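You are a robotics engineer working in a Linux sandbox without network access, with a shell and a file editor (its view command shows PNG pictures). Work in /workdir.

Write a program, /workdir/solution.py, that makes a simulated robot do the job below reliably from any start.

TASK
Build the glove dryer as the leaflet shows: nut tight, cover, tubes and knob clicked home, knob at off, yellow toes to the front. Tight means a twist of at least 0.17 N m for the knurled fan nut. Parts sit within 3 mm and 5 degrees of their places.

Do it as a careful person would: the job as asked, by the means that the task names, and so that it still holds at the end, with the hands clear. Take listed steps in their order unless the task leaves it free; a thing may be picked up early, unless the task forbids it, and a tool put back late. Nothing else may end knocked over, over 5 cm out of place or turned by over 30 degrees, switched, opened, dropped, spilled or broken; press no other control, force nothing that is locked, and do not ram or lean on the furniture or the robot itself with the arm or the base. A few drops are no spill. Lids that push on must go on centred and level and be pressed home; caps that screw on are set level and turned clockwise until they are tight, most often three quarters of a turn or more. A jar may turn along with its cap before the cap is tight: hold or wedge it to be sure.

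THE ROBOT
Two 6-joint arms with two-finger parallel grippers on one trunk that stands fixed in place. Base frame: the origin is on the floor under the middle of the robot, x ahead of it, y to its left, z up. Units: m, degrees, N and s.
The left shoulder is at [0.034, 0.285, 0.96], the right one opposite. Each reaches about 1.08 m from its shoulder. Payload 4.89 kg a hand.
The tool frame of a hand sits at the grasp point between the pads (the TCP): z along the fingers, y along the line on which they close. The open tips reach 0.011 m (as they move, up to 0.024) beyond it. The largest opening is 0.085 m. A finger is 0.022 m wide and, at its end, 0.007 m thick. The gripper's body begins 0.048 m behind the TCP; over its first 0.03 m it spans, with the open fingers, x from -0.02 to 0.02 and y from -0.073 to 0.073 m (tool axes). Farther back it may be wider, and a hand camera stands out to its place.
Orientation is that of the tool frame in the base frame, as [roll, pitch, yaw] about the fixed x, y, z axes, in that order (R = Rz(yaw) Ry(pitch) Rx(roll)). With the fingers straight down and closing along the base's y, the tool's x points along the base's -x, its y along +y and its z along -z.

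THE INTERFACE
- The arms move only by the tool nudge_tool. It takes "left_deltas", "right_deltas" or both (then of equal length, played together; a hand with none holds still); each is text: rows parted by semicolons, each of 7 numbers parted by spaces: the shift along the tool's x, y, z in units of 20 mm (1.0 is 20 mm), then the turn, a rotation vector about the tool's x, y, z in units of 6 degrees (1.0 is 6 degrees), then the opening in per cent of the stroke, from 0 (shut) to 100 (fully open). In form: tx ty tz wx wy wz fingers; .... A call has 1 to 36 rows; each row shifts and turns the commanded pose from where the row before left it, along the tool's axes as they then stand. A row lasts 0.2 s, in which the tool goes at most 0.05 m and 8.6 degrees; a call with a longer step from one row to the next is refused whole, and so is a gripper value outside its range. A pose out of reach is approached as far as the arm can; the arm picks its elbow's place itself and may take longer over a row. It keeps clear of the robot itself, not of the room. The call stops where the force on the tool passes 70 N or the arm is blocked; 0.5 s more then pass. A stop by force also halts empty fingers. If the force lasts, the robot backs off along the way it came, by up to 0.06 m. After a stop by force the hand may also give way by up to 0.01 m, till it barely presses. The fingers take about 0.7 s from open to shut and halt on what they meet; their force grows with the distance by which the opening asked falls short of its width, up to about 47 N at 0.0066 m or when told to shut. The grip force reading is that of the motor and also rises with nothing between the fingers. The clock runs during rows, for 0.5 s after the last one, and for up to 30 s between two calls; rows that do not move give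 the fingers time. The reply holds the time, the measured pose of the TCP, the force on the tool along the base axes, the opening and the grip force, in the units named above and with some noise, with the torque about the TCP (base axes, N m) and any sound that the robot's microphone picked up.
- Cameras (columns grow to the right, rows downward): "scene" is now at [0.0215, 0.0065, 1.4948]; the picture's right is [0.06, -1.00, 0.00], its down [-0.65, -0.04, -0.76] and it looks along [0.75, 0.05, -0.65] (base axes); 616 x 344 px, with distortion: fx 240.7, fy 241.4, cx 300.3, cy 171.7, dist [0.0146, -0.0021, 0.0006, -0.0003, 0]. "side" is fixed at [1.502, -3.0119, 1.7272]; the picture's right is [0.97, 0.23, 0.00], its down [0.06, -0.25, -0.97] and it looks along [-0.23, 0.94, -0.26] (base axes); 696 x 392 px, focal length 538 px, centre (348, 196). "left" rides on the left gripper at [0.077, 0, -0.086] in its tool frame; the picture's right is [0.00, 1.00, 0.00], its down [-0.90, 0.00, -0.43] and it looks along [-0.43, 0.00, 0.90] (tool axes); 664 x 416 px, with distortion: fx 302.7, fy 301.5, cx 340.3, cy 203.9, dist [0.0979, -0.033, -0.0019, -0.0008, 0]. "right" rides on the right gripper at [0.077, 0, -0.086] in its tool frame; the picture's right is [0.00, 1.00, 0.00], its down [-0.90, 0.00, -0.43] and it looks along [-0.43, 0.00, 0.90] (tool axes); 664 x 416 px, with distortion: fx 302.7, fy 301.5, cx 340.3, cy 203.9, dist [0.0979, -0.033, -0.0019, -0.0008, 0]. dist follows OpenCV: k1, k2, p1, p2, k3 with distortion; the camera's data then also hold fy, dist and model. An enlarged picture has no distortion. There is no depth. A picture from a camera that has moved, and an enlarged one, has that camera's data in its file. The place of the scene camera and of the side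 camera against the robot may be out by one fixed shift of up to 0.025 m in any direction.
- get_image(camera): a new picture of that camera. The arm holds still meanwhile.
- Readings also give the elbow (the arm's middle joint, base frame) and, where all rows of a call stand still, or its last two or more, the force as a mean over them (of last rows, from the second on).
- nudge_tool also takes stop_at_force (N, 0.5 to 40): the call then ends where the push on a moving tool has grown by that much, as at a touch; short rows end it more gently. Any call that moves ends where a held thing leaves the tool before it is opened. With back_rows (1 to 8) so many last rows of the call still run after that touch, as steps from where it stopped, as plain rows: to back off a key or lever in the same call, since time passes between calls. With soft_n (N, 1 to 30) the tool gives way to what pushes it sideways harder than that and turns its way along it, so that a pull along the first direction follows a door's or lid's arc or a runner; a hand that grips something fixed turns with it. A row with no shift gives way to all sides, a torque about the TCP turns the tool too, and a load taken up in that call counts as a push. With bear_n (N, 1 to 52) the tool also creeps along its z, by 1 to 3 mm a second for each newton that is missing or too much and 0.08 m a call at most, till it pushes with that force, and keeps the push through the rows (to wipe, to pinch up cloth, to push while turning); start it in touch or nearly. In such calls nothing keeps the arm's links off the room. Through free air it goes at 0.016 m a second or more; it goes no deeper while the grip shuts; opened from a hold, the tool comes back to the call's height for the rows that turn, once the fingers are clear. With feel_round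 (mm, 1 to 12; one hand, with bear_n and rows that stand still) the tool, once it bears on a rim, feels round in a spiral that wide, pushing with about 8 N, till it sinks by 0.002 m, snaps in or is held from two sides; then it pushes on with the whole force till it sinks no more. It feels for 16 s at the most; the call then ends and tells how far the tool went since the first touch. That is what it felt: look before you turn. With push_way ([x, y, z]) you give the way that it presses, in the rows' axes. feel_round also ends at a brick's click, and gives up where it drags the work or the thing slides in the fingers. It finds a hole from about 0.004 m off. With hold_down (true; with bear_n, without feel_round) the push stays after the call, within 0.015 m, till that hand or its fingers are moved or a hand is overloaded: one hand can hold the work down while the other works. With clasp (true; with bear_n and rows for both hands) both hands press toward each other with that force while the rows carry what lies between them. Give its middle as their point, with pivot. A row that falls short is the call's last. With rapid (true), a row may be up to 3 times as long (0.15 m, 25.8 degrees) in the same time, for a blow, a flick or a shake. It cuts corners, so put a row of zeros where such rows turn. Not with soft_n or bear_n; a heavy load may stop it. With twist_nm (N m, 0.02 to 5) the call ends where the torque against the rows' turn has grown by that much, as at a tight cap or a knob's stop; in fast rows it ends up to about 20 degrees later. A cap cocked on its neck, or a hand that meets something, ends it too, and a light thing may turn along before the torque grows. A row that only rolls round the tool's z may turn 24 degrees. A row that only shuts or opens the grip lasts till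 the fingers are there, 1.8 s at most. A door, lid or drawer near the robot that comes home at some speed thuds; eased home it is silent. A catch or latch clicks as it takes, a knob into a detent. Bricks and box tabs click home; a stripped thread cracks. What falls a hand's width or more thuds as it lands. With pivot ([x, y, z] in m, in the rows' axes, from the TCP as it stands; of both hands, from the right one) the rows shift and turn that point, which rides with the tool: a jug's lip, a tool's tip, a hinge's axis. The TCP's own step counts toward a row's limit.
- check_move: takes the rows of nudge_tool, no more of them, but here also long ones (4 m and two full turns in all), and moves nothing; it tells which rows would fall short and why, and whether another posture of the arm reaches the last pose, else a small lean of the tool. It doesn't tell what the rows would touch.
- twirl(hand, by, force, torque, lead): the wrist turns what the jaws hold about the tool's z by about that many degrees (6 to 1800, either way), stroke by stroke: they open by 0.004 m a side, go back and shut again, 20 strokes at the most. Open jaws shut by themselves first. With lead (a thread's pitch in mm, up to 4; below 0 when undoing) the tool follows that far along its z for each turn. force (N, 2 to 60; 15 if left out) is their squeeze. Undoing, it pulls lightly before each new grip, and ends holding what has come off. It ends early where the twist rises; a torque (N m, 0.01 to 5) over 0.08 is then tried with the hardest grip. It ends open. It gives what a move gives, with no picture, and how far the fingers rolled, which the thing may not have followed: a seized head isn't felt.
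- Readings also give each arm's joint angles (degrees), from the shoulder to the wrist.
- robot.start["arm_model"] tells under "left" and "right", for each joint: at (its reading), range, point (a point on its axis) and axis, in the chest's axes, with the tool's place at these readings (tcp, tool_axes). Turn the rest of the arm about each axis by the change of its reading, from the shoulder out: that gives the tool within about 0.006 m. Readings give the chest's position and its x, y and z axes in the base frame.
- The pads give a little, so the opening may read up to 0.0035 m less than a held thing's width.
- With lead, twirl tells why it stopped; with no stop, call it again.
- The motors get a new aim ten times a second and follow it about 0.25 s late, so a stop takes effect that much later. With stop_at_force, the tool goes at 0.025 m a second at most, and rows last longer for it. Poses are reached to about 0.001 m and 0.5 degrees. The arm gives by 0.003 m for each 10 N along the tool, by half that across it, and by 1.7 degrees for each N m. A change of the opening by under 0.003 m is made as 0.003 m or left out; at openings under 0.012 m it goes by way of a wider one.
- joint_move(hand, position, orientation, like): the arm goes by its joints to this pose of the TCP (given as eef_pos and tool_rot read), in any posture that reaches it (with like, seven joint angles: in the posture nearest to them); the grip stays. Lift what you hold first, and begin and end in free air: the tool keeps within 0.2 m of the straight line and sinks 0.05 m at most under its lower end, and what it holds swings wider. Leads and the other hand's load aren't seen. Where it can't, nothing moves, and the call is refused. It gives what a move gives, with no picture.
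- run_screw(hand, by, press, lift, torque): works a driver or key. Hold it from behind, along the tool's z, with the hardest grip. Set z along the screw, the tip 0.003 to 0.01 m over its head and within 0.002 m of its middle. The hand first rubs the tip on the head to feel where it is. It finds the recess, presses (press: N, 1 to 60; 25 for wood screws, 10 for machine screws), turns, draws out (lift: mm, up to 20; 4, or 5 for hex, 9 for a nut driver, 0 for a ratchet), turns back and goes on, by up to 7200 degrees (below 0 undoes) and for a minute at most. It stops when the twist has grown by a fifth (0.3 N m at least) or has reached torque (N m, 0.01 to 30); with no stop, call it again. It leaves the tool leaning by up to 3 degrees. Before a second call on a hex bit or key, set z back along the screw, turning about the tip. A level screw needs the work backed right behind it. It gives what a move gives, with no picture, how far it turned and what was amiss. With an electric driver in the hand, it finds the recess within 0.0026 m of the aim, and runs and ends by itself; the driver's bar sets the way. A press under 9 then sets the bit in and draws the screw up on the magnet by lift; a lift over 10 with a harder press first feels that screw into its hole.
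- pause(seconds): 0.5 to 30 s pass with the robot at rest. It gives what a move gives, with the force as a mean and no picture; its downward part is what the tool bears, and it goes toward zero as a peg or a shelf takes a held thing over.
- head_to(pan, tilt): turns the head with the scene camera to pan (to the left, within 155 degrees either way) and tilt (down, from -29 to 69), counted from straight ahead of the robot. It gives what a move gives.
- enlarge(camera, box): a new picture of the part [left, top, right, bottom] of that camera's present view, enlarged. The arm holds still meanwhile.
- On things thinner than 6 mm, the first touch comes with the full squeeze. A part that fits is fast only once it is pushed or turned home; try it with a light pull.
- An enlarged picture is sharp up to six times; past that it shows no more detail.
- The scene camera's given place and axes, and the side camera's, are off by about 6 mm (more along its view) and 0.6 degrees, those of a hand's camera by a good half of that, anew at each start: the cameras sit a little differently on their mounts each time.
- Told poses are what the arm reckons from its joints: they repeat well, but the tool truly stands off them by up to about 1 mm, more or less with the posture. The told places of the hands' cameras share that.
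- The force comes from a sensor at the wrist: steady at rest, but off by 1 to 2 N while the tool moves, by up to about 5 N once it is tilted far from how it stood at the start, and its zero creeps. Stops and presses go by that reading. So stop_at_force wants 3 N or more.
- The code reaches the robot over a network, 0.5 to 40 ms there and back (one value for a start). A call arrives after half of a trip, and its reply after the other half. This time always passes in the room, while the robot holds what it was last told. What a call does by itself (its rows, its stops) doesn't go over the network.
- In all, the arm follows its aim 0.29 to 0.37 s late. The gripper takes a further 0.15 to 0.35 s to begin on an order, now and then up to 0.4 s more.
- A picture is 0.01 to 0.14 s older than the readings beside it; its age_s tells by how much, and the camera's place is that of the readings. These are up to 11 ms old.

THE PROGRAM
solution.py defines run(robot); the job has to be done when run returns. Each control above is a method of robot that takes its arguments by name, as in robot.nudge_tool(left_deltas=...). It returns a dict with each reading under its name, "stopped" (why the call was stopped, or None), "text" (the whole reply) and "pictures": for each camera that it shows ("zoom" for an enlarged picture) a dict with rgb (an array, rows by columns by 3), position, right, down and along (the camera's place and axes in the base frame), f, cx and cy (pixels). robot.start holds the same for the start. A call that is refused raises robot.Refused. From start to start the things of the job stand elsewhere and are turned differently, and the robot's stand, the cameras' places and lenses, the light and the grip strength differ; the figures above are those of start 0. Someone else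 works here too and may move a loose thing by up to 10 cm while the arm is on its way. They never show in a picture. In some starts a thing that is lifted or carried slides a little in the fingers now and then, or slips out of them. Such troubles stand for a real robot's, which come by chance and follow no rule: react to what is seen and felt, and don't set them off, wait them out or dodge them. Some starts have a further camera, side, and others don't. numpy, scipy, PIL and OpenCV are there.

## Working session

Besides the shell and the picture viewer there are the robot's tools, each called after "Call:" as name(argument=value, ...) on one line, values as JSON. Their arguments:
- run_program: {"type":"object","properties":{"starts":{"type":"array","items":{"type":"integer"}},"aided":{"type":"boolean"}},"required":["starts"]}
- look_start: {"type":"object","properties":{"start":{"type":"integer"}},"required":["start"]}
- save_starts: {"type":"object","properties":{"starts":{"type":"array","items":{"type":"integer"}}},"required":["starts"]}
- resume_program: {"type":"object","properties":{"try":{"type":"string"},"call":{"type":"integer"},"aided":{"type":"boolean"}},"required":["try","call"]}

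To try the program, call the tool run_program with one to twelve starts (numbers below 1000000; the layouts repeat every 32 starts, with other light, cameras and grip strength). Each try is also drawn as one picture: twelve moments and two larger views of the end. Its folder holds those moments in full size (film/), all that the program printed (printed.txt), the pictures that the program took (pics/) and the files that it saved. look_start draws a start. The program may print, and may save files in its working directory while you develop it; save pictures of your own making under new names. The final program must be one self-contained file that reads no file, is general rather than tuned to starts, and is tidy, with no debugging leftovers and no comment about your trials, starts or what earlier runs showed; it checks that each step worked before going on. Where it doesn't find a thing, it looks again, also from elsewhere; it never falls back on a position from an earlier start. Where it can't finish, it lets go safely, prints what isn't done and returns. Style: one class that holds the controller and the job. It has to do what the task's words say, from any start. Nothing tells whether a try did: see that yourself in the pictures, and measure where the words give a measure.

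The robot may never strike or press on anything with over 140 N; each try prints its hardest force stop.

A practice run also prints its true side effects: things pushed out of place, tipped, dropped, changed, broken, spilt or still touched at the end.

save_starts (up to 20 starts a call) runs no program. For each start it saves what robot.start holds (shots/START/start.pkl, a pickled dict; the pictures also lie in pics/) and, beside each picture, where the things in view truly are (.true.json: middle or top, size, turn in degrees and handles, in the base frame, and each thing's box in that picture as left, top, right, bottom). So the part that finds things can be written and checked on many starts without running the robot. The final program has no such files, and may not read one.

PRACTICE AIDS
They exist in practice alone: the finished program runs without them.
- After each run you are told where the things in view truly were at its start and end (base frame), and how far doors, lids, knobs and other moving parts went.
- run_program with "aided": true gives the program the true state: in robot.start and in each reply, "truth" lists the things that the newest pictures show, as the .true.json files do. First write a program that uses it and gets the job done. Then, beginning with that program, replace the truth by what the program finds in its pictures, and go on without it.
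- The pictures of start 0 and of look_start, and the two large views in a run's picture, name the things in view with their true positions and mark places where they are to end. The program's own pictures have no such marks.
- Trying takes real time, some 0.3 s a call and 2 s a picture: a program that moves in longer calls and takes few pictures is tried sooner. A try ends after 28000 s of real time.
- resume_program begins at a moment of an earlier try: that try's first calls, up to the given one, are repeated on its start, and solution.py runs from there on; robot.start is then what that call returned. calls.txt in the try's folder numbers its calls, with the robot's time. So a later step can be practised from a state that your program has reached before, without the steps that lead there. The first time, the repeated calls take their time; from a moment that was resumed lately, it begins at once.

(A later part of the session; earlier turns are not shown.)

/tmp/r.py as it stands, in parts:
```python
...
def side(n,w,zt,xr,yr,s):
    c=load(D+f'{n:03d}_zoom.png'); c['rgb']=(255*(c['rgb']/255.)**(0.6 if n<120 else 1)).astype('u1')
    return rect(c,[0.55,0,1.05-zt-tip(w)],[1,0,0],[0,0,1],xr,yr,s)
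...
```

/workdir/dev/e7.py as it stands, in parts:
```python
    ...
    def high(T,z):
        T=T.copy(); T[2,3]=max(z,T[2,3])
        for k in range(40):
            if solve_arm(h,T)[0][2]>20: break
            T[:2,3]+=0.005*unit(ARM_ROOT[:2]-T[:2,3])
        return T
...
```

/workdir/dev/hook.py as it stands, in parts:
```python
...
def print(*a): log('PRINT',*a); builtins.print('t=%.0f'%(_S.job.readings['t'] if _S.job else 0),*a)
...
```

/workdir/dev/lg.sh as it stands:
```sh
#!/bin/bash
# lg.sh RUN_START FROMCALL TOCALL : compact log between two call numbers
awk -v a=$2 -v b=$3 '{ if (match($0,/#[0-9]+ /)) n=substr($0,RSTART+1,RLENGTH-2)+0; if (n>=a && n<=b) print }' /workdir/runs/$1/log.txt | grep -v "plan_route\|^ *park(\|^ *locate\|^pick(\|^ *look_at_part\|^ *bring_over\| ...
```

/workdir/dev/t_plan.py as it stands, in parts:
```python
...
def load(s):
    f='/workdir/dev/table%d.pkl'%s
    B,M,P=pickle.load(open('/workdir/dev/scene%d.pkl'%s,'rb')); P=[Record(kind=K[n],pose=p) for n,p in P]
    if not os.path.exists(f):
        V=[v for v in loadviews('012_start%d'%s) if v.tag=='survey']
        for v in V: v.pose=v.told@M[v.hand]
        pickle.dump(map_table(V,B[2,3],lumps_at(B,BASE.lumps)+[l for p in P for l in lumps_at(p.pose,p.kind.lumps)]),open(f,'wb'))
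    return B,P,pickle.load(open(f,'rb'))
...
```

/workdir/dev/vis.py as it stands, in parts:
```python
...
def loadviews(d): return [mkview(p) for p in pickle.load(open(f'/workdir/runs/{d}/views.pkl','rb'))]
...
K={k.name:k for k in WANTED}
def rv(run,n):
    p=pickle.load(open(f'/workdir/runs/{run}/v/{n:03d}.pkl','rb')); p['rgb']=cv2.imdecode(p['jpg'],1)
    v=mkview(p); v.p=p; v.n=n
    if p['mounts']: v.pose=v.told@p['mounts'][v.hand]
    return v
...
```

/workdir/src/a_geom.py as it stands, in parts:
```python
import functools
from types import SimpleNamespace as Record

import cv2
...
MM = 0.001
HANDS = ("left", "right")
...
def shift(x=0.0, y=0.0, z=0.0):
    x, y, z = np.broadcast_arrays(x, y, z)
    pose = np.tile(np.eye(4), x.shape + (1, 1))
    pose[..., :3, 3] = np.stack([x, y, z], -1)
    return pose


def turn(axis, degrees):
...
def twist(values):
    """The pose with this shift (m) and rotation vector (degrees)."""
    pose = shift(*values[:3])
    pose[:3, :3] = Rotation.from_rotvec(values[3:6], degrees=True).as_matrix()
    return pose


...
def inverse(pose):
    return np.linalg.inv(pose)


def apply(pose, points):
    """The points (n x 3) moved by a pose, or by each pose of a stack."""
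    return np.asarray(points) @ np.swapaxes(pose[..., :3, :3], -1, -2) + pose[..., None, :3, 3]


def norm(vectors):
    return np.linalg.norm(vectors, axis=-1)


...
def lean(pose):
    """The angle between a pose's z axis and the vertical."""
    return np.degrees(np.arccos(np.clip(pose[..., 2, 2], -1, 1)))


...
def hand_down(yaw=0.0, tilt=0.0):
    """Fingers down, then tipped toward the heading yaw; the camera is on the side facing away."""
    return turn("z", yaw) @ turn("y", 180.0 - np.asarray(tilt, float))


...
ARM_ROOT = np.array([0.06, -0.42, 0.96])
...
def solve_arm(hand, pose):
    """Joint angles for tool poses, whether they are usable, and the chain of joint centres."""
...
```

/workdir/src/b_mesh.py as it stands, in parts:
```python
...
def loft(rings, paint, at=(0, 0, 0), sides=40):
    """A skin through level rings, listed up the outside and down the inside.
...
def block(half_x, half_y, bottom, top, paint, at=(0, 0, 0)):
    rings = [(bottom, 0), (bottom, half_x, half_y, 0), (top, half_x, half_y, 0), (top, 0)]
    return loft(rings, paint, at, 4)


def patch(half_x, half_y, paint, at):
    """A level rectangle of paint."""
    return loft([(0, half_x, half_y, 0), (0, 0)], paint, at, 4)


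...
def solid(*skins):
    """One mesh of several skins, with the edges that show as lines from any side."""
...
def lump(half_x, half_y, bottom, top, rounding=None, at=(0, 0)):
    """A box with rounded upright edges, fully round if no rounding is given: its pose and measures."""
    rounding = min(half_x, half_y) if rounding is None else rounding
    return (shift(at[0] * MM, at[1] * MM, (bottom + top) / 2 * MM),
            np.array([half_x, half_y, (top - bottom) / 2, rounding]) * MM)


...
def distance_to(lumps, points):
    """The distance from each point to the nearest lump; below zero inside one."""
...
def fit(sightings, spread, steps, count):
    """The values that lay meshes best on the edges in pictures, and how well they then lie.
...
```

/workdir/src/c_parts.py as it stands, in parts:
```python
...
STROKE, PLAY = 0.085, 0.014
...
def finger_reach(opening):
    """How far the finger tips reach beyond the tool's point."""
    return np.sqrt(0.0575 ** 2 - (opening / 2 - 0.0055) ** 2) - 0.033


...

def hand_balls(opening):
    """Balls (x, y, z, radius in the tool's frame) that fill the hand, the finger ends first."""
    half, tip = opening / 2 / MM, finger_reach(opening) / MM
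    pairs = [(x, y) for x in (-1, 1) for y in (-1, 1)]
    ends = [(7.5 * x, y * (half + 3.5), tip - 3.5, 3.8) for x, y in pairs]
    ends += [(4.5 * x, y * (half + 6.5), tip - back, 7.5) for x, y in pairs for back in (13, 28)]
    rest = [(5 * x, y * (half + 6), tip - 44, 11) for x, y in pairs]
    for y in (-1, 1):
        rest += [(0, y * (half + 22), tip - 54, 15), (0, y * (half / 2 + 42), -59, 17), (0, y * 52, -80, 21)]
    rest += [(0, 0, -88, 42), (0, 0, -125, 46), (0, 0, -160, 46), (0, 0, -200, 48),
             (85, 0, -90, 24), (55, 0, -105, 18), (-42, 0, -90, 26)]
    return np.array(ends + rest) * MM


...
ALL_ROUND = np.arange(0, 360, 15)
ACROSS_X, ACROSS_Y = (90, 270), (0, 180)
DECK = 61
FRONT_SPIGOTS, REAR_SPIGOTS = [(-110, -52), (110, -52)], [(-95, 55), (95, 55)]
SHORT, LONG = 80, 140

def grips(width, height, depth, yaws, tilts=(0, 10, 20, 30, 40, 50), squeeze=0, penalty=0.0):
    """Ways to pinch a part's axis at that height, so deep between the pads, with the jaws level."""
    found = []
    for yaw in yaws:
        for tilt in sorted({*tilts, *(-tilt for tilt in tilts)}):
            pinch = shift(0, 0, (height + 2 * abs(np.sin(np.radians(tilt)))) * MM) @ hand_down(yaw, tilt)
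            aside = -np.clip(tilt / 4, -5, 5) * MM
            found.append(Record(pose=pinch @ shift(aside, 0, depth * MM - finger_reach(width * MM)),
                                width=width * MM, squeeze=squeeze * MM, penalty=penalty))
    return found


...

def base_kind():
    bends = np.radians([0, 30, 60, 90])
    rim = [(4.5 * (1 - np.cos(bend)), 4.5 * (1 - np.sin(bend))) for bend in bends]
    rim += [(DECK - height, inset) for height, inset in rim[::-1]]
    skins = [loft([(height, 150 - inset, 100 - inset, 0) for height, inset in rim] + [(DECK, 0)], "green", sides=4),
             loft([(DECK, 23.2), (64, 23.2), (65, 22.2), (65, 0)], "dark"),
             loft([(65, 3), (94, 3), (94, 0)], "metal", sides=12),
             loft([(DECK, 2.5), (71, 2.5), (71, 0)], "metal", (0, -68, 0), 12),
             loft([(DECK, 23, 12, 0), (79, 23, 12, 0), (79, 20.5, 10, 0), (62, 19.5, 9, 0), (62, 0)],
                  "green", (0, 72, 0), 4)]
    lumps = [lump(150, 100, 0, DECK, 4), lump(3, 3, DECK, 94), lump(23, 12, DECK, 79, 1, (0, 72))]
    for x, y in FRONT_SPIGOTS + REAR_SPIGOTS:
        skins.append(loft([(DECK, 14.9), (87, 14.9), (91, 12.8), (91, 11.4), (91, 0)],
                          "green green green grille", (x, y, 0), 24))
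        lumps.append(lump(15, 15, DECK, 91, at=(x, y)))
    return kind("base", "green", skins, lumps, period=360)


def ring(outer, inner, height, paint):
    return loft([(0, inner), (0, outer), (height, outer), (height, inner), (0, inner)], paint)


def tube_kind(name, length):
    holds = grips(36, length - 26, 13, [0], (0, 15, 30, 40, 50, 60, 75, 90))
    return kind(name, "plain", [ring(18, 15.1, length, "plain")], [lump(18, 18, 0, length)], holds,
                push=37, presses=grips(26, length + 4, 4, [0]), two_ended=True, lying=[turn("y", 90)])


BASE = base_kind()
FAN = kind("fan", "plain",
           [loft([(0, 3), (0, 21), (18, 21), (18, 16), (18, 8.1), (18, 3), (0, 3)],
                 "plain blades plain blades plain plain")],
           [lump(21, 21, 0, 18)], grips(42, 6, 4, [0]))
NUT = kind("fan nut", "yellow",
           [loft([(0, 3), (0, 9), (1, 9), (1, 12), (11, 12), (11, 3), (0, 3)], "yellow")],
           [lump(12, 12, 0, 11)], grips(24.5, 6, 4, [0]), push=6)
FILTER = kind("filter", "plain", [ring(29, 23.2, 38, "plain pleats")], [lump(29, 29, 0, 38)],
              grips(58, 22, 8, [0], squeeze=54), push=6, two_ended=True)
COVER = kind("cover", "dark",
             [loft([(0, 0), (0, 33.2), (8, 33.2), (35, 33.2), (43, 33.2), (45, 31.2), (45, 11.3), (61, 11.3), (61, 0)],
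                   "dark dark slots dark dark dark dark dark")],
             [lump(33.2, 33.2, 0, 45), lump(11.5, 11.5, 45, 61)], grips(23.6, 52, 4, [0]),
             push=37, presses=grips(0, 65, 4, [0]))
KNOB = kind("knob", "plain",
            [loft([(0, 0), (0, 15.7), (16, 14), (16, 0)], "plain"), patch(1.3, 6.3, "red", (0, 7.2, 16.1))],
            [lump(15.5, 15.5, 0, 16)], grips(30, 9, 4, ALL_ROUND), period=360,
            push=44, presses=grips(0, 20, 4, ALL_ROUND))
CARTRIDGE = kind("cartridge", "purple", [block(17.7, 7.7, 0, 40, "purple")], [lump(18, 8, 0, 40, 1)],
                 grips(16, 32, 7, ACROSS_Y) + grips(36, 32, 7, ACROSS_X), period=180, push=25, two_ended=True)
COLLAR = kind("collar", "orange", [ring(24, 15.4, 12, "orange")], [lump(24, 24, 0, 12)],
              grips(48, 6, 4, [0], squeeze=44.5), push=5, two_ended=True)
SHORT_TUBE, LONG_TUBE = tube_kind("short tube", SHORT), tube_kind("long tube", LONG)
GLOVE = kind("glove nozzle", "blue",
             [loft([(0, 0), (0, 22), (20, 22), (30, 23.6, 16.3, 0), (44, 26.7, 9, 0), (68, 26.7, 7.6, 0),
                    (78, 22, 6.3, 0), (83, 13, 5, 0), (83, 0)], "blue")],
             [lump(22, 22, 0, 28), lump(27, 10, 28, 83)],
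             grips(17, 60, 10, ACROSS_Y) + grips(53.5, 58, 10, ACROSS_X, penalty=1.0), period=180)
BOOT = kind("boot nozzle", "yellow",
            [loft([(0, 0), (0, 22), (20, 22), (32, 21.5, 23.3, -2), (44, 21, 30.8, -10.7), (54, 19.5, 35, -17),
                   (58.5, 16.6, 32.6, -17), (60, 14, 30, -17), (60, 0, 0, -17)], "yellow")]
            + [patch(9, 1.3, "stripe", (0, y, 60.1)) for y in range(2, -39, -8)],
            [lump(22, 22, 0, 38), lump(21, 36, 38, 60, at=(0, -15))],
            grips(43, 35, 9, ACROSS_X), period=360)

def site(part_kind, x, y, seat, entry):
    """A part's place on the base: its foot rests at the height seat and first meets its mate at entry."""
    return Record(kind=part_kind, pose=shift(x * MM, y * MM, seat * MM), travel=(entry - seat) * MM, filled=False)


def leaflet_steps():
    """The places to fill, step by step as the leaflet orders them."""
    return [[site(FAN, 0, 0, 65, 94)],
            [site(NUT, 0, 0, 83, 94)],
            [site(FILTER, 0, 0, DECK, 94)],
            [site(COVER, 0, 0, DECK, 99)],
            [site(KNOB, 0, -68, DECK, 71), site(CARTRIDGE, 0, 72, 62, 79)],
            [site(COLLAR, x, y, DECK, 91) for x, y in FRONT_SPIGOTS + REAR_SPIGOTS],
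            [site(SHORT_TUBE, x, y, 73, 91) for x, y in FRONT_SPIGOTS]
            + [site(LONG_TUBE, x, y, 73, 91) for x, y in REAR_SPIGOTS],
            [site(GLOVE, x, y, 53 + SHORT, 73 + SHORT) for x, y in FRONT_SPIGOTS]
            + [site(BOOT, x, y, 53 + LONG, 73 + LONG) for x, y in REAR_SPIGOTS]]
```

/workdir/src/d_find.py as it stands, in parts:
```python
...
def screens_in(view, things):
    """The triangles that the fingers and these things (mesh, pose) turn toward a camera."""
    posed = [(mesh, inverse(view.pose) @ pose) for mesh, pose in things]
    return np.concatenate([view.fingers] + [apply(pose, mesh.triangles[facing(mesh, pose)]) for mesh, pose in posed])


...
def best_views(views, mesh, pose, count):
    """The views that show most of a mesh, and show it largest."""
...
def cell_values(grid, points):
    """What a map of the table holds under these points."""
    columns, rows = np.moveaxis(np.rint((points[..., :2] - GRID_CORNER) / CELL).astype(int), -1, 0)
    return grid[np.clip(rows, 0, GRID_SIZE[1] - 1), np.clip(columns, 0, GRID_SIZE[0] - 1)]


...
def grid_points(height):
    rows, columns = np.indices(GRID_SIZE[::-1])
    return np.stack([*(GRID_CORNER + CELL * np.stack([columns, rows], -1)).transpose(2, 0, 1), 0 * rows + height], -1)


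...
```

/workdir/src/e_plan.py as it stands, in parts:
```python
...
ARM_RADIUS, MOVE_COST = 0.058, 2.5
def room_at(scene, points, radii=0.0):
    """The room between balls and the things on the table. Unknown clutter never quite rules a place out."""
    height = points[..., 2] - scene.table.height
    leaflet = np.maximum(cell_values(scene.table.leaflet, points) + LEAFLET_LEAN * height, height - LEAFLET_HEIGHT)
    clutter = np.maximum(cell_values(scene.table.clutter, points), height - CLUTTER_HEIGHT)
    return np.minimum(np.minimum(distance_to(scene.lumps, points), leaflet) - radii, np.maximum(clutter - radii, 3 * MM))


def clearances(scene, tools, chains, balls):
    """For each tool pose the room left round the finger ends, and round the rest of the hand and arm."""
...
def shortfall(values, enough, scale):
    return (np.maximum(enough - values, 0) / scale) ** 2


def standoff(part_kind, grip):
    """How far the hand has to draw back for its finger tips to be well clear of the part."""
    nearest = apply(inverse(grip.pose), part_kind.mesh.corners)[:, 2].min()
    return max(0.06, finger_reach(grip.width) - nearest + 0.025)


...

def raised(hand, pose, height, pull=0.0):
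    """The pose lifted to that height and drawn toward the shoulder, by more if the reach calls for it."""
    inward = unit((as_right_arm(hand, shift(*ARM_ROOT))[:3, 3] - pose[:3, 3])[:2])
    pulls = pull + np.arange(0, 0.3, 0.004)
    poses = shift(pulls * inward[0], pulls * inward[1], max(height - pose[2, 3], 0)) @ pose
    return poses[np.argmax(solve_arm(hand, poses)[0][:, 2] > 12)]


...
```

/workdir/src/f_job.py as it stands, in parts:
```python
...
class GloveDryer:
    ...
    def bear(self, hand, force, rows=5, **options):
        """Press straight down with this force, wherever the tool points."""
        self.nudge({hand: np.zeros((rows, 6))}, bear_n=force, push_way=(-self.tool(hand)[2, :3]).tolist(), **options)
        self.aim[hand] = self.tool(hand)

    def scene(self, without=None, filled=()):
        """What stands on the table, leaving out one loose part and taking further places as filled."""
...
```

View /tmp/a.png

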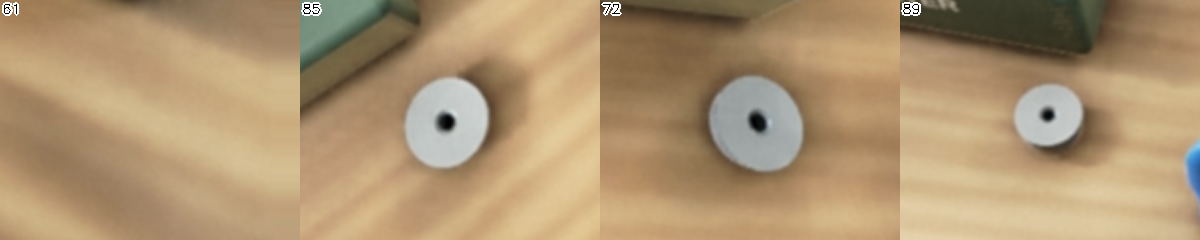

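```bash
cd /workdir
sed -n '124,130p' runs/013_start128/calls.txt | cut -c1-400; grep -h "STOP" runs/013_start128/log.txt | sed 's/.*STOP//' | sed 's/row [0-9]*//' | sort | uniq -c; grep -rh "commanded pose now l" runs/01[01]_*/log.txt | head -2 | cut -c1-400
cat > /tmp/q.py <<'E'
exec(open('/workdir/dev/vis.py').read())
# per kind: scale in xy and z from multi-view fits with the foot on the table
R={}
for s in (128,129,130,132,133,135,142,146,147,157):
    V=[v for v in loadviews('012_start%d'%s) if v.tag=='survey']; B,M,P=pickle.load(open('/workdir/dev/scene%d.pkl'%s,'rb'))
    for v in V: v.pose=v.told@M[v.hand]
    for n,p in P:
        k=K[n]
        if lean(p)>10: continue
        p=p.copy(); p[2,3]=0.74; h=k.mesh.corners[:,2].max(); r=np.abs(k.mesh.corners[:,0]).max(); ry=np.abs(k.mesh.corners[:,1]).max()
        def pl(x): return p@twist([x[0],x[1],0,0,0,x[2]])@np.diag([1+x[3]/r,1+(x[5] if k.period in(180,) or k is BOOT else x[3])/ry,1+x[4]/h,1])
        S=[Record(mesh=k.mesh,view=v,screens=screens_in(v,[(BASE.mesh,B)]),place=lambda x,v=v:inverse(v.pose)@pl(x)) for v in best_views(V,k.mesh,p,10)]
        f=fit(S,[2*MM,2*MM,3 if k.period else .01,1*MM,1.5*MM,1*MM],(2,1,1,1),150); R.setdefault(n,[]).append([f.values[3]*1e3,f.values[5]*1e3,f.values[4]*1e3,f.support])
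for n,a in R.items(): a=np.array(a); print('%-14s n %2d dr,dy,dh,sup med'%(n,len(a)),np.median(a,0).round(2),'sd',a.std(0).round(2))
E
python3 /tmp/q.py
```

```text
124 332.3 s nudge_tool
125 333.9 s nudge_tool
126 337.0 s nudge_tool
127 338.8 s nudge_tool
128 339.8 s nudge_tool
129 339.8 s enlarge
130 341.5 s nudge_tool
      1  stopped in  (left hand): the force on the tool changed by as much as was asked; the commanded pose now lies on the row's line, as far along as t
      2  stopped in  (right hand): it sank and bears again, or is held from two sides; the commanded pose is now the measured one
      2  stopped in  (right hand): the force on the tool changed by as much as was asked; the commanded pose now lies on the row's line, as far along as 
      4  stopped in  (right hand): the force on the tool changed by as much as was asked; the commanded pose now lies on the row's line, as far along as t
      1  stopped in  (right hand): the held thing left the tool; the commanded pose is now the measured one
      1  the twist at the wrist rose to the torque asked for
go right [ 0.88   -0.215   0.8491] n 18 err [-0.4 -0.2 -6.4] [-0.2  0.  -0.3] t 43.1 +3.1 real 3.9 stopped in row 13 (right hand): the force on the tool changed by as much as was asked; the commanded pose now lies on the row's line, as far along as the tool got q4 47.7 F [0.4, -0.3, 1.0]
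    down t 43.1 off [ 0.4 -0.2  6.4] F [0.4, -0.3, 1.0] M [-0.04, 0.0, -0.02] w 0.0248 41.2 | stopped in row 13 (right hand): the force on the tool changed by as much as was asked; the commanded pose now lies on the row's line, as far along as the tool got | ["right joints allow a turn about the tool's z of: [170.0, -180.0]", "stopped in row 13 (right hand): the force on the tool changed by as muc
boot nozzle    n 20 dr,dy,dh,sup med [-0.09 -0.02  1.02  0.75] sd [0.25 0.19 0.85 0.06]
fan            n 10 dr,dy,dh,sup med [0.1  0.   0.56 0.77] sd [0.05 0.   0.58 0.04]
collar         n 40 dr,dy,dh,sup med [0.06 0.   0.11 0.69] sd [0.09 0.   0.85 0.05]
long tube      n 10 dr,dy,dh,sup med [-0.18  0.   -0.07  0.63] sd [0.08 0.   0.94 0.05]
knob           n 10 dr,dy,dh,sup med [0.   0.   1.08 0.69] sd [0.12 0.   0.84 0.04]
glove nozzle   n 20 dr,dy,dh,sup med [-0.06 -0.09  1.14  0.72] sd [0.21 0.33 0.83 0.04]
cover          n 10 dr,dy,dh,sup med [0.11 0.   0.57 0.63] sd [0.14 0.   1.13 0.03]
filter         n 10 dr,dy,dh,sup med [0.19 0.   0.94 0.64] sd [0.07 0.   0.81 0.06]
short tube     n  3 dr,dy,dh,sup med [-0.15  0.   -1.3   0.65] sd [0.03 0.   0.85 0.04]
fan nut        n 10 dr,dy,dh,sup med [-0.3   0.   -0.44  0.68] sd [0.22 0.   0.9  0.04]
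cartridge      n 10 dr,dy,dh,sup med [-0.28 -0.18  0.2   0.69] sd [0.13 0.26 0.91 0.05]
```

```bash
cd /workdir && python3 - <<'E'
s=open('src/c_parts.py').read()
i=s.index('def grips('); j=s.index('def base_kind')
s=s[:i]+'''def grips(width, height, depth, yaws, at_y=0, squeeze=0, penalty=0.0):
    """Ways to pinch a part at that height, so deep between the pads, from above or from a side.

    Near the foot a tilted finger is shifted or raised, so that its corner stays off the table.
    """
    found = []
    for yaw, tilt in itertools.product(yaws, range(-90, 91, 10)):
        slant = np.clip(1.5 * np.sin(np.radians(2 * tilt)), -1, 1)
        shifts = [(0, 0, 0.0)] if height > 15 or not tilt % 90 else [(2, -5, 0.0), (5.5, 0, 1.5)]
        for rise, aside, shallow in shifts:
            pinch = shift(0, at_y * MM, (height + rise * abs(slant)) * MM) @ hand_down(yaw, tilt)
            found.append(Record(pose=pinch @ shift(aside * slant * MM, 0, depth * MM - finger_reach(width * MM)),
                                width=width * MM, squeeze=squeeze * MM, penalty=penalty + shallow))
    return found


def turned(holds, axis, degrees, height):
    """These grips turned about an axis through the middle of a part that is so high."""
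    middle = shift(0, 0, height / 2 * MM)
    return [Record(**{**vars(grip), "pose": middle @ turn(axis, degrees) @ inverse(middle) @ grip.pose}) for grip in holds]


def from_both_ends(holds, height):
    return holds + turned(holds, "y", 180, height)


def fitted(grip, mesh):
    """A grip with the hand's shape, and how far the hand draws back for its tips to be well clear of the part."""
    nearest = apply(inverse(grip.pose), mesh.corners)[:, 2].min()
    grip.balls = hand_balls(min(grip.width + PLAY, STROKE))
    grip.back = max(0.06, finger_reach(grip.width) - nearest + 0.025)
    return grip


def clears_part(grip, lumps):
    """Whether the open hand can come up to the grip without touching the part itself."""
    stations = grip.pose @ shift(0, 0, -np.arange(0, 0.05, 0.008))
    return (distance_to(lumps, apply(stations, grip.balls[:, :3])) - grip.balls[:, 3]).min() > 2.5 * MM


def rest_on(mesh, tipped, period, wobble=0):
    """A way to rest on a level top. It looks the same after a turn by period; wobble is its doubt in degrees."""
    corners = apply(tipped, mesh.corners)
    middle = (corners.min(0) + corners.max(0)) / 2 * (lean(tipped) > 1)
    return Record(pose=shift(-middle[0], -middle[1], -corners[:, 2].min()) @ tipped, period=period, wobble=wobble)


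def kind(name, colour, skins, lumps, holds=(), period=0, push=10, presses=(), two_ended=False, tumbles=()):
    """A kind of part. It looks the same after a turn by period (0: it is round), and push (N) seats it.

    A part that has to click home has presses: ways to set the finger tips on its top.
    tumbles are the ways in which it may rest when it is not upright.
    """
    mesh = solid(*skins)
    spins = turn("z", np.arange(0, 360, period) if period else ALL_ROUND)
    if two_ended:
        spins = np.concatenate([spins, spins @ shift(0, 0, 2 * mesh.centre[2]) @ turn("x", 180)])
    return Record(name=name, colour=colour, mesh=mesh, lumps=lumps, period=period, spins=spins, push=push,
                  grips=[grip for grip in holds if clears_part(fitted(grip, mesh), lumps)],
                  presses=[fitted(grip, mesh) for grip in presses if lean(grip.pose) > 125],
                  rests=[rest_on(mesh, *way) for way in [(np.eye(4), period), *tumbles]])


'''+s[j:]
i=s.index('def tube_kind'); j=s.index('def site(')
s=s[:i]+'''def tube_kind(name, length):
    holds = grips(36, length - 26, 10, [0]) + grips(36, length - 14, 5, [0], penalty=1.0)
    return kind(name, "plain", [ring(18, 15.1, length, "plain")], [lump(18, 18, 0, length)], holds, push=37,
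                presses=grips(26, length + 4, 4, [0]), two_ended=True, tumbles=[(ON_SIDE, 180)])


BASE = base_kind()
FAN = kind("fan", "plain",
           [loft([(0, 3), (0, 21), (18, 21), (18, 16), (18, 8.1), (18, 3), (0, 3)],
                 "plain blades plain blades plain plain")],
           [lump(21, 21, 0, 18)], from_both_ends(grips(42, 6, 4, [0]), 18), tumbles=[(ON_SIDE, 360), (ON_HEAD, 0)])
NUT = kind("fan nut", "yellow",
           [loft([(0, 3), (0, 9), (1, 9), (1, 12), (11, 12), (11, 3), (0, 3)], "yellow")],
           [lump(12, 12, 0, 11)], from_both_ends(grips(24.5, 6, 4, [0]), 11), push=6,
           tumbles=[(ON_SIDE, 360), (ON_HEAD, 0)])
FILTER = kind("filter", "plain", [ring(29, 23.2, 38, "plain pleats")], [lump(29, 29, 0, 38)],
              grips(58, 22, 8, [0], squeeze=54), push=6, two_ended=True, tumbles=[(ON_SIDE, 180)])
COVER = kind("cover", "dark",
             [loft([(0, 0), (0, 33.2), (8, 33.2), (35, 33.2), (43, 33.2), (45, 31.2), (45, 11.3), (61, 11.3), (61, 0)],
                   "dark dark slots dark dark dark dark dark")],
             [lump(33.2, 33.2, 0, 45), lump(11.5, 11.5, 45, 61)],
             [grip for grip in grips(23.6, 53, 4, [0]) if lean(grip.pose) > 165]
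             + from_both_ends(grips(66.4, 31, 8, [0], penalty=0.3), 45),
             push=37, presses=grips(0, 65, 4, [0]), tumbles=[(ON_SIDE, 360), (ON_HEAD, 0, 8)])
KNOB = kind("knob", "plain",
            [loft([(0, 3), (0, 15.7), (16, 14), (16, 0)], "plain"), loft([(0, 0), (0, 3)], "dark"),
             patch(1.3, 6.3, "red", (0, 7.2, 16.1))],
            [lump(15.5, 15.5, 0, 16)], grips(30, 9, 4, ALL_ROUND) + turned(grips(31, 7, 4, ALL_ROUND), "y", 180, 16),
            period=360, push=44, presses=grips(0, 20, 4, ALL_ROUND), tumbles=[(turn("y", 93), 360, 3), (ON_HEAD, 0)])
CARTRIDGE = kind("cartridge", "purple", [block(17.5, 7.5, 0, 40, "purple")], [lump(18, 8, 0, 40, 1)],
                 grips(16, 32, 7, ACROSS_Y) + grips(36, 32, 4, ACROSS_X), period=180, push=37, two_ended=True,
                 tumbles=[(ON_SIDE, 180), (turn("x", 90), 180)])
COLLAR = kind("collar", "orange", [ring(24, 15.4, 12, "orange")], [lump(24, 24, 0, 12)],
              grips(48, 6, 4, [0], squeeze=44.5), push=5, two_ended=True, tumbles=[(ON_SIDE, 180)])
SHORT_TUBE, LONG_TUBE = tube_kind("short tube", SHORT), tube_kind("long tube", LONG)
GLOVE = kind("glove nozzle", "blue",
             [loft([(0, 0), (0, 22), (20, 22), (30, 23.6, 16.3, 0), (44, 26.7, 9, 0), (68, 26.7, 7.6, 0),
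                    (78, 22, 6.3, 0), (83, 13, 5, 0), (83, 0)], "blue")],
             [lump(22, 22, 0, 28), lump(27, 10, 28, 83)],
             grips(17, 60, 10, ACROSS_Y) + grips(53.5, 58, 8, ACROSS_X, penalty=1.0)
             + grips(44, 14, 5, ALL_ROUND, penalty=1.0), period=180, tumbles=[(turn("x", 100), 360, 8)])
BOOT = kind("boot nozzle", "yellow",
            [loft([(0, 0), (0, 22), (20, 22), (32, 21.5, 23.3, -2), (44, 21, 30.8, -10.7), (54, 19.5, 35, -17),
                   (58.5, 16.6, 32.6, -17), (60, 14, 30, -17), (60, 0, 0, -17)], "yellow")]
            + [patch(9, 1.3, "stripe", (0, y, 60.1)) for y in range(2, -39, -8)],
            [lump(22, 22, 0, 38), lump(21, 35, 38, 60, at=(0, -16))],
            grips(43, 35, 9, ACROSS_X) + grips(70, 52, 6, ACROSS_Y, at_y=-17, penalty=2.0)
            + grips(44, 16, 5, ALL_ROUND, penalty=1.0) + turned(grips(44, 50, 6, ACROSS_X + ACROSS_Y), "y", 180, 60),
            period=360, tumbles=[(ON_SIDE, 360, 8), (turn("y", -90), 360, 8), (ON_HEAD, 360, 3)])


'''+s[j:]
s=s.replace("DECK = 61\n","ON_SIDE, ON_HEAD = turn(\"y\", 90), turn(\"y\", 180)\nDECK = 61\n")
s=s.replace("site(CARTRIDGE, 0, 72, 62, 79)","site(CARTRIDGE, 0, 72, DECK, 79)")
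s=s.replace("def hand_balls(opening):","@functools.lru_cache(None)\ndef hand_balls(opening):")
open('src/c_parts.py','w').write(s)
s=open('src/a_geom.py').read().replace("import functools\n","import functools\nimport itertools\n"); open('src/a_geom.py','w').write(s)

s=open('src/e_plan.py').read()
i=s.index('def standoff'); j=s.index('def raised')
s=s[:i]+'''def tool_costs(scene, hand, tools, holds, lift):
    """How awkward it is to come to each tool pose with its grip and to lift from there; infinite if it can't be done."""
    backs = np.array([grip.back for grip in holds])
    stations = np.stack([shift(0, 0, lift) @ tools, tools, tools @ shift(0, 0, -backs / 2), tools @ shift(0, 0, -backs)])
    joints, usable, chains = solve_arm(hand, stations)
    costs, usable = np.full(len(tools), np.inf), np.flatnonzero(usable.all(0))
    if len(usable):
        balls, joints = np.stack([holds[k].balls for k in usable]), joints[0, usable]
        fingers, body = np.min([clearances(scene, at[usable], chain[usable], balls) for at, chain in zip(stations, chains)], 0)
        cost = (((180 - lean(tools[usable])) / 35) ** 2 + shortfall(joints[:, 2], 28, 12) + 0.001 * np.abs(joints[:, 5])
                + shortfall(-np.abs(joints[:, 5]), -150, 25) + shortfall(-np.abs(joints[:, 4] - 90), -45, 15)
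                + shortfall(fingers, 7 * MM, 2.5 * MM) + shortfall(body, 18 * MM, 7 * MM))
        costs[usable] = np.where((fingers > 1.5 * MM) & (body > 2 * MM), cost, np.inf)
    return costs


def grip_costs(scene, hand, part_kind, holds, poses, lift, as_it_is=False):
    """For each pose of a part and each grip: how awkward it is, and which of the part's spins suits it best."""
    alike = poses[:, None] @ part_kind.spins[:1 if as_it_is else None]
    grip_poses = np.stack([grip.pose for grip in holds])
    jaws_slope, fingers_slope = (alike[..., 2, :3] @ grip_poses[:, :3, axis].T for axis in (1, 2))
    costs = np.full(jaws_slope.shape, np.inf)
    sensible = np.argwhere((np.abs(jaws_slope) < (0.9 if as_it_is else 0.4)) & (fingers_slope < -0.15))
    for first in range(0, len(sensible), 2000):
        pose, spin, grip = sensible[first:first + 2000].T
        costs[pose, spin, grip] = tool_costs(scene, hand, alike[pose, spin] @ grip_poses[grip], [holds[k] for k in grip], lift)
    return costs.min(1), costs.argmin(1)


def options(scene, part_kind, poses, lift=0.015):
    """grip_costs for all of a kind's grips, with the left hand and then with the right one."""
    both = [grip_costs(scene, hand, part_kind, part_kind.grips, poses, lift) for hand in HANDS]
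    costs, spins = (np.concatenate(halves, 1) for halves in zip(*both))
    return Record(poses=poses, costs=costs + [grip.penalty for grip in part_kind.grips * 2], spins=spins)


def site_options(scene, place, base):
    found = options(scene, place.kind, (base @ place.pose)[None], place.travel + 5 * MM)
    if place.kind is NUT:
        found.costs[:, [lean(grip.pose) < 179 for grip in NUT.grips * 2]] = np.inf
    return found


def resting_places(scene, part_kind, rest, count):
    """Poses in that rest on free spots of the table that both arms reach as well as may be."""
    points = grid_points(scene.table.height + 0.01)[::4, ::4].reshape(-1, 3)
    room = np.minimum(room_at(scene, points), cell_values(scene.table.edge, points) - 0.01)
    room -= norm(apply(rest.pose, part_kind.mesh.corners)[:, :2]).max()
    farther = np.maximum(*(norm((points - ARM_ROOT * [1, side, 1])[:, :2]) for side in (-1, 1)))
    worth = np.where(room > 0.012, 3 * np.minimum(room, 0.06) - np.maximum(farther, 0.78), -np.inf)
    spots = []
    while len(spots) < count and np.isfinite(worth.max()):
        spots.append(shift(*points[np.argmax(worth), :2], scene.table.height))
        worth[norm(points - spots[-1][:3, 3]) < 0.07] = -np.inf
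    return (np.reshape(spots, (-1, 1, 4, 4)) @ turn("z", np.arange(0, rest.period or 1, 30)) @ rest.pose).reshape(-1, 4, 4)


def plan_move(scene, part, place, base, by_way_of_table=False):
    """The first move on the easiest way to bring a part to its place: straight there, or to a new grip."""
    part_kind = part.kind
    states = [options(scene, part_kind, part.pose[None]), site_options(scene, place, base)]
    least = states[0].costs.min() + states[1].costs.min() + MOVE_COST
    move = first_move(part_kind, states, by_way_of_table)
    for rest, count in zip(part_kind.rests[:3], (6, 3, 3)):
        if move.cost > least + MOVE_COST * (1 if rest is part_kind.rests[0] else 1.8) and abs(lean(rest.pose) - 180) > 1:
            states.append(options(scene, part_kind, resting_places(scene, part_kind, rest, count)))
            move = first_move(part_kind, states, by_way_of_table)
    move.part, move.place = part, place if move.final else None
    return move


def first_move(part_kind, states, by_way_of_table):
    """The first link of the cheapest chain of grips that leads from the first state to the second."""
    poses, costs, spins = (np.concatenate([vars(state)[name] for state in states]) for name in ("poses", "costs", "spins"))
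    shared = costs[:, np.isfinite(costs).sum(0) > 1]
    links = np.array([(row + shared).min(1, initial=np.inf) for row in shared]) + MOVE_COST
    links[:, 0] = np.inf
    if by_way_of_table:
        links[0, 1] = np.inf
    to_go = np.where(np.arange(len(costs)) == 1, 0, np.inf)
    for _ in range(3):
        to_go = np.minimum(to_go, (links + to_go).min(1))
    target = np.argmin(links[0] + to_go)
    choice = np.argmin(costs[0] + costs[target])
    hand, grip = divmod(choice, len(part_kind.grips))
    start, end = (poses[state] @ part_kind.spins[spins[state, choice]] for state in (0, target))
    return Record(cost=links[0, target] + to_go[target], hand=HANDS[hand], grip=part_kind.grips[grip],
                  start=start, end=end, final=target == 1)


'''+s[j:]
open('src/e_plan.py','w').write(s)
E
cat > /tmp/q.py <<'E'
import time; t=time.time()
exec(open('/workdir/dev/vis.py').read())
print('import %.1f'%(time.time()-t))
for k in K.values():
    d={}
    for g in k.grips: d.setdefault(round(g.width*1e3),set()).add(int(round(180-lean(g.pose))))
    print(k.name,len(k.grips),{w:(min(a),max(a),len(a)) for w,a in d.items()})
E
python3 /tmp/q.py
```

```text
import 0.8
fan 70 {42: (0, 180, 19)}
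fan nut 70 {24: (0, 180, 19)}
filter 19 {58: (0, 90, 10)}
cover 41 {24: (0, 10, 2), 66: (0, 180, 19)}
knob 1680 {30: (0, 90, 10), 31: (90, 180, 10)}
cartridge 76 {16: (0, 90, 10), 36: (0, 90, 10)}
collar 35 {48: (0, 90, 10)}
short tube 38 {36: (0, 90, 10)}
long tube 38 {36: (0, 90, 10)}
glove nozzle 460 {17: (0, 90, 7), 54: (0, 90, 10), 44: (40, 90, 6)}
boot nozzle 330 {43: (0, 90, 10), 70: (0, 90, 10), 44: (0, 180, 19)}
```

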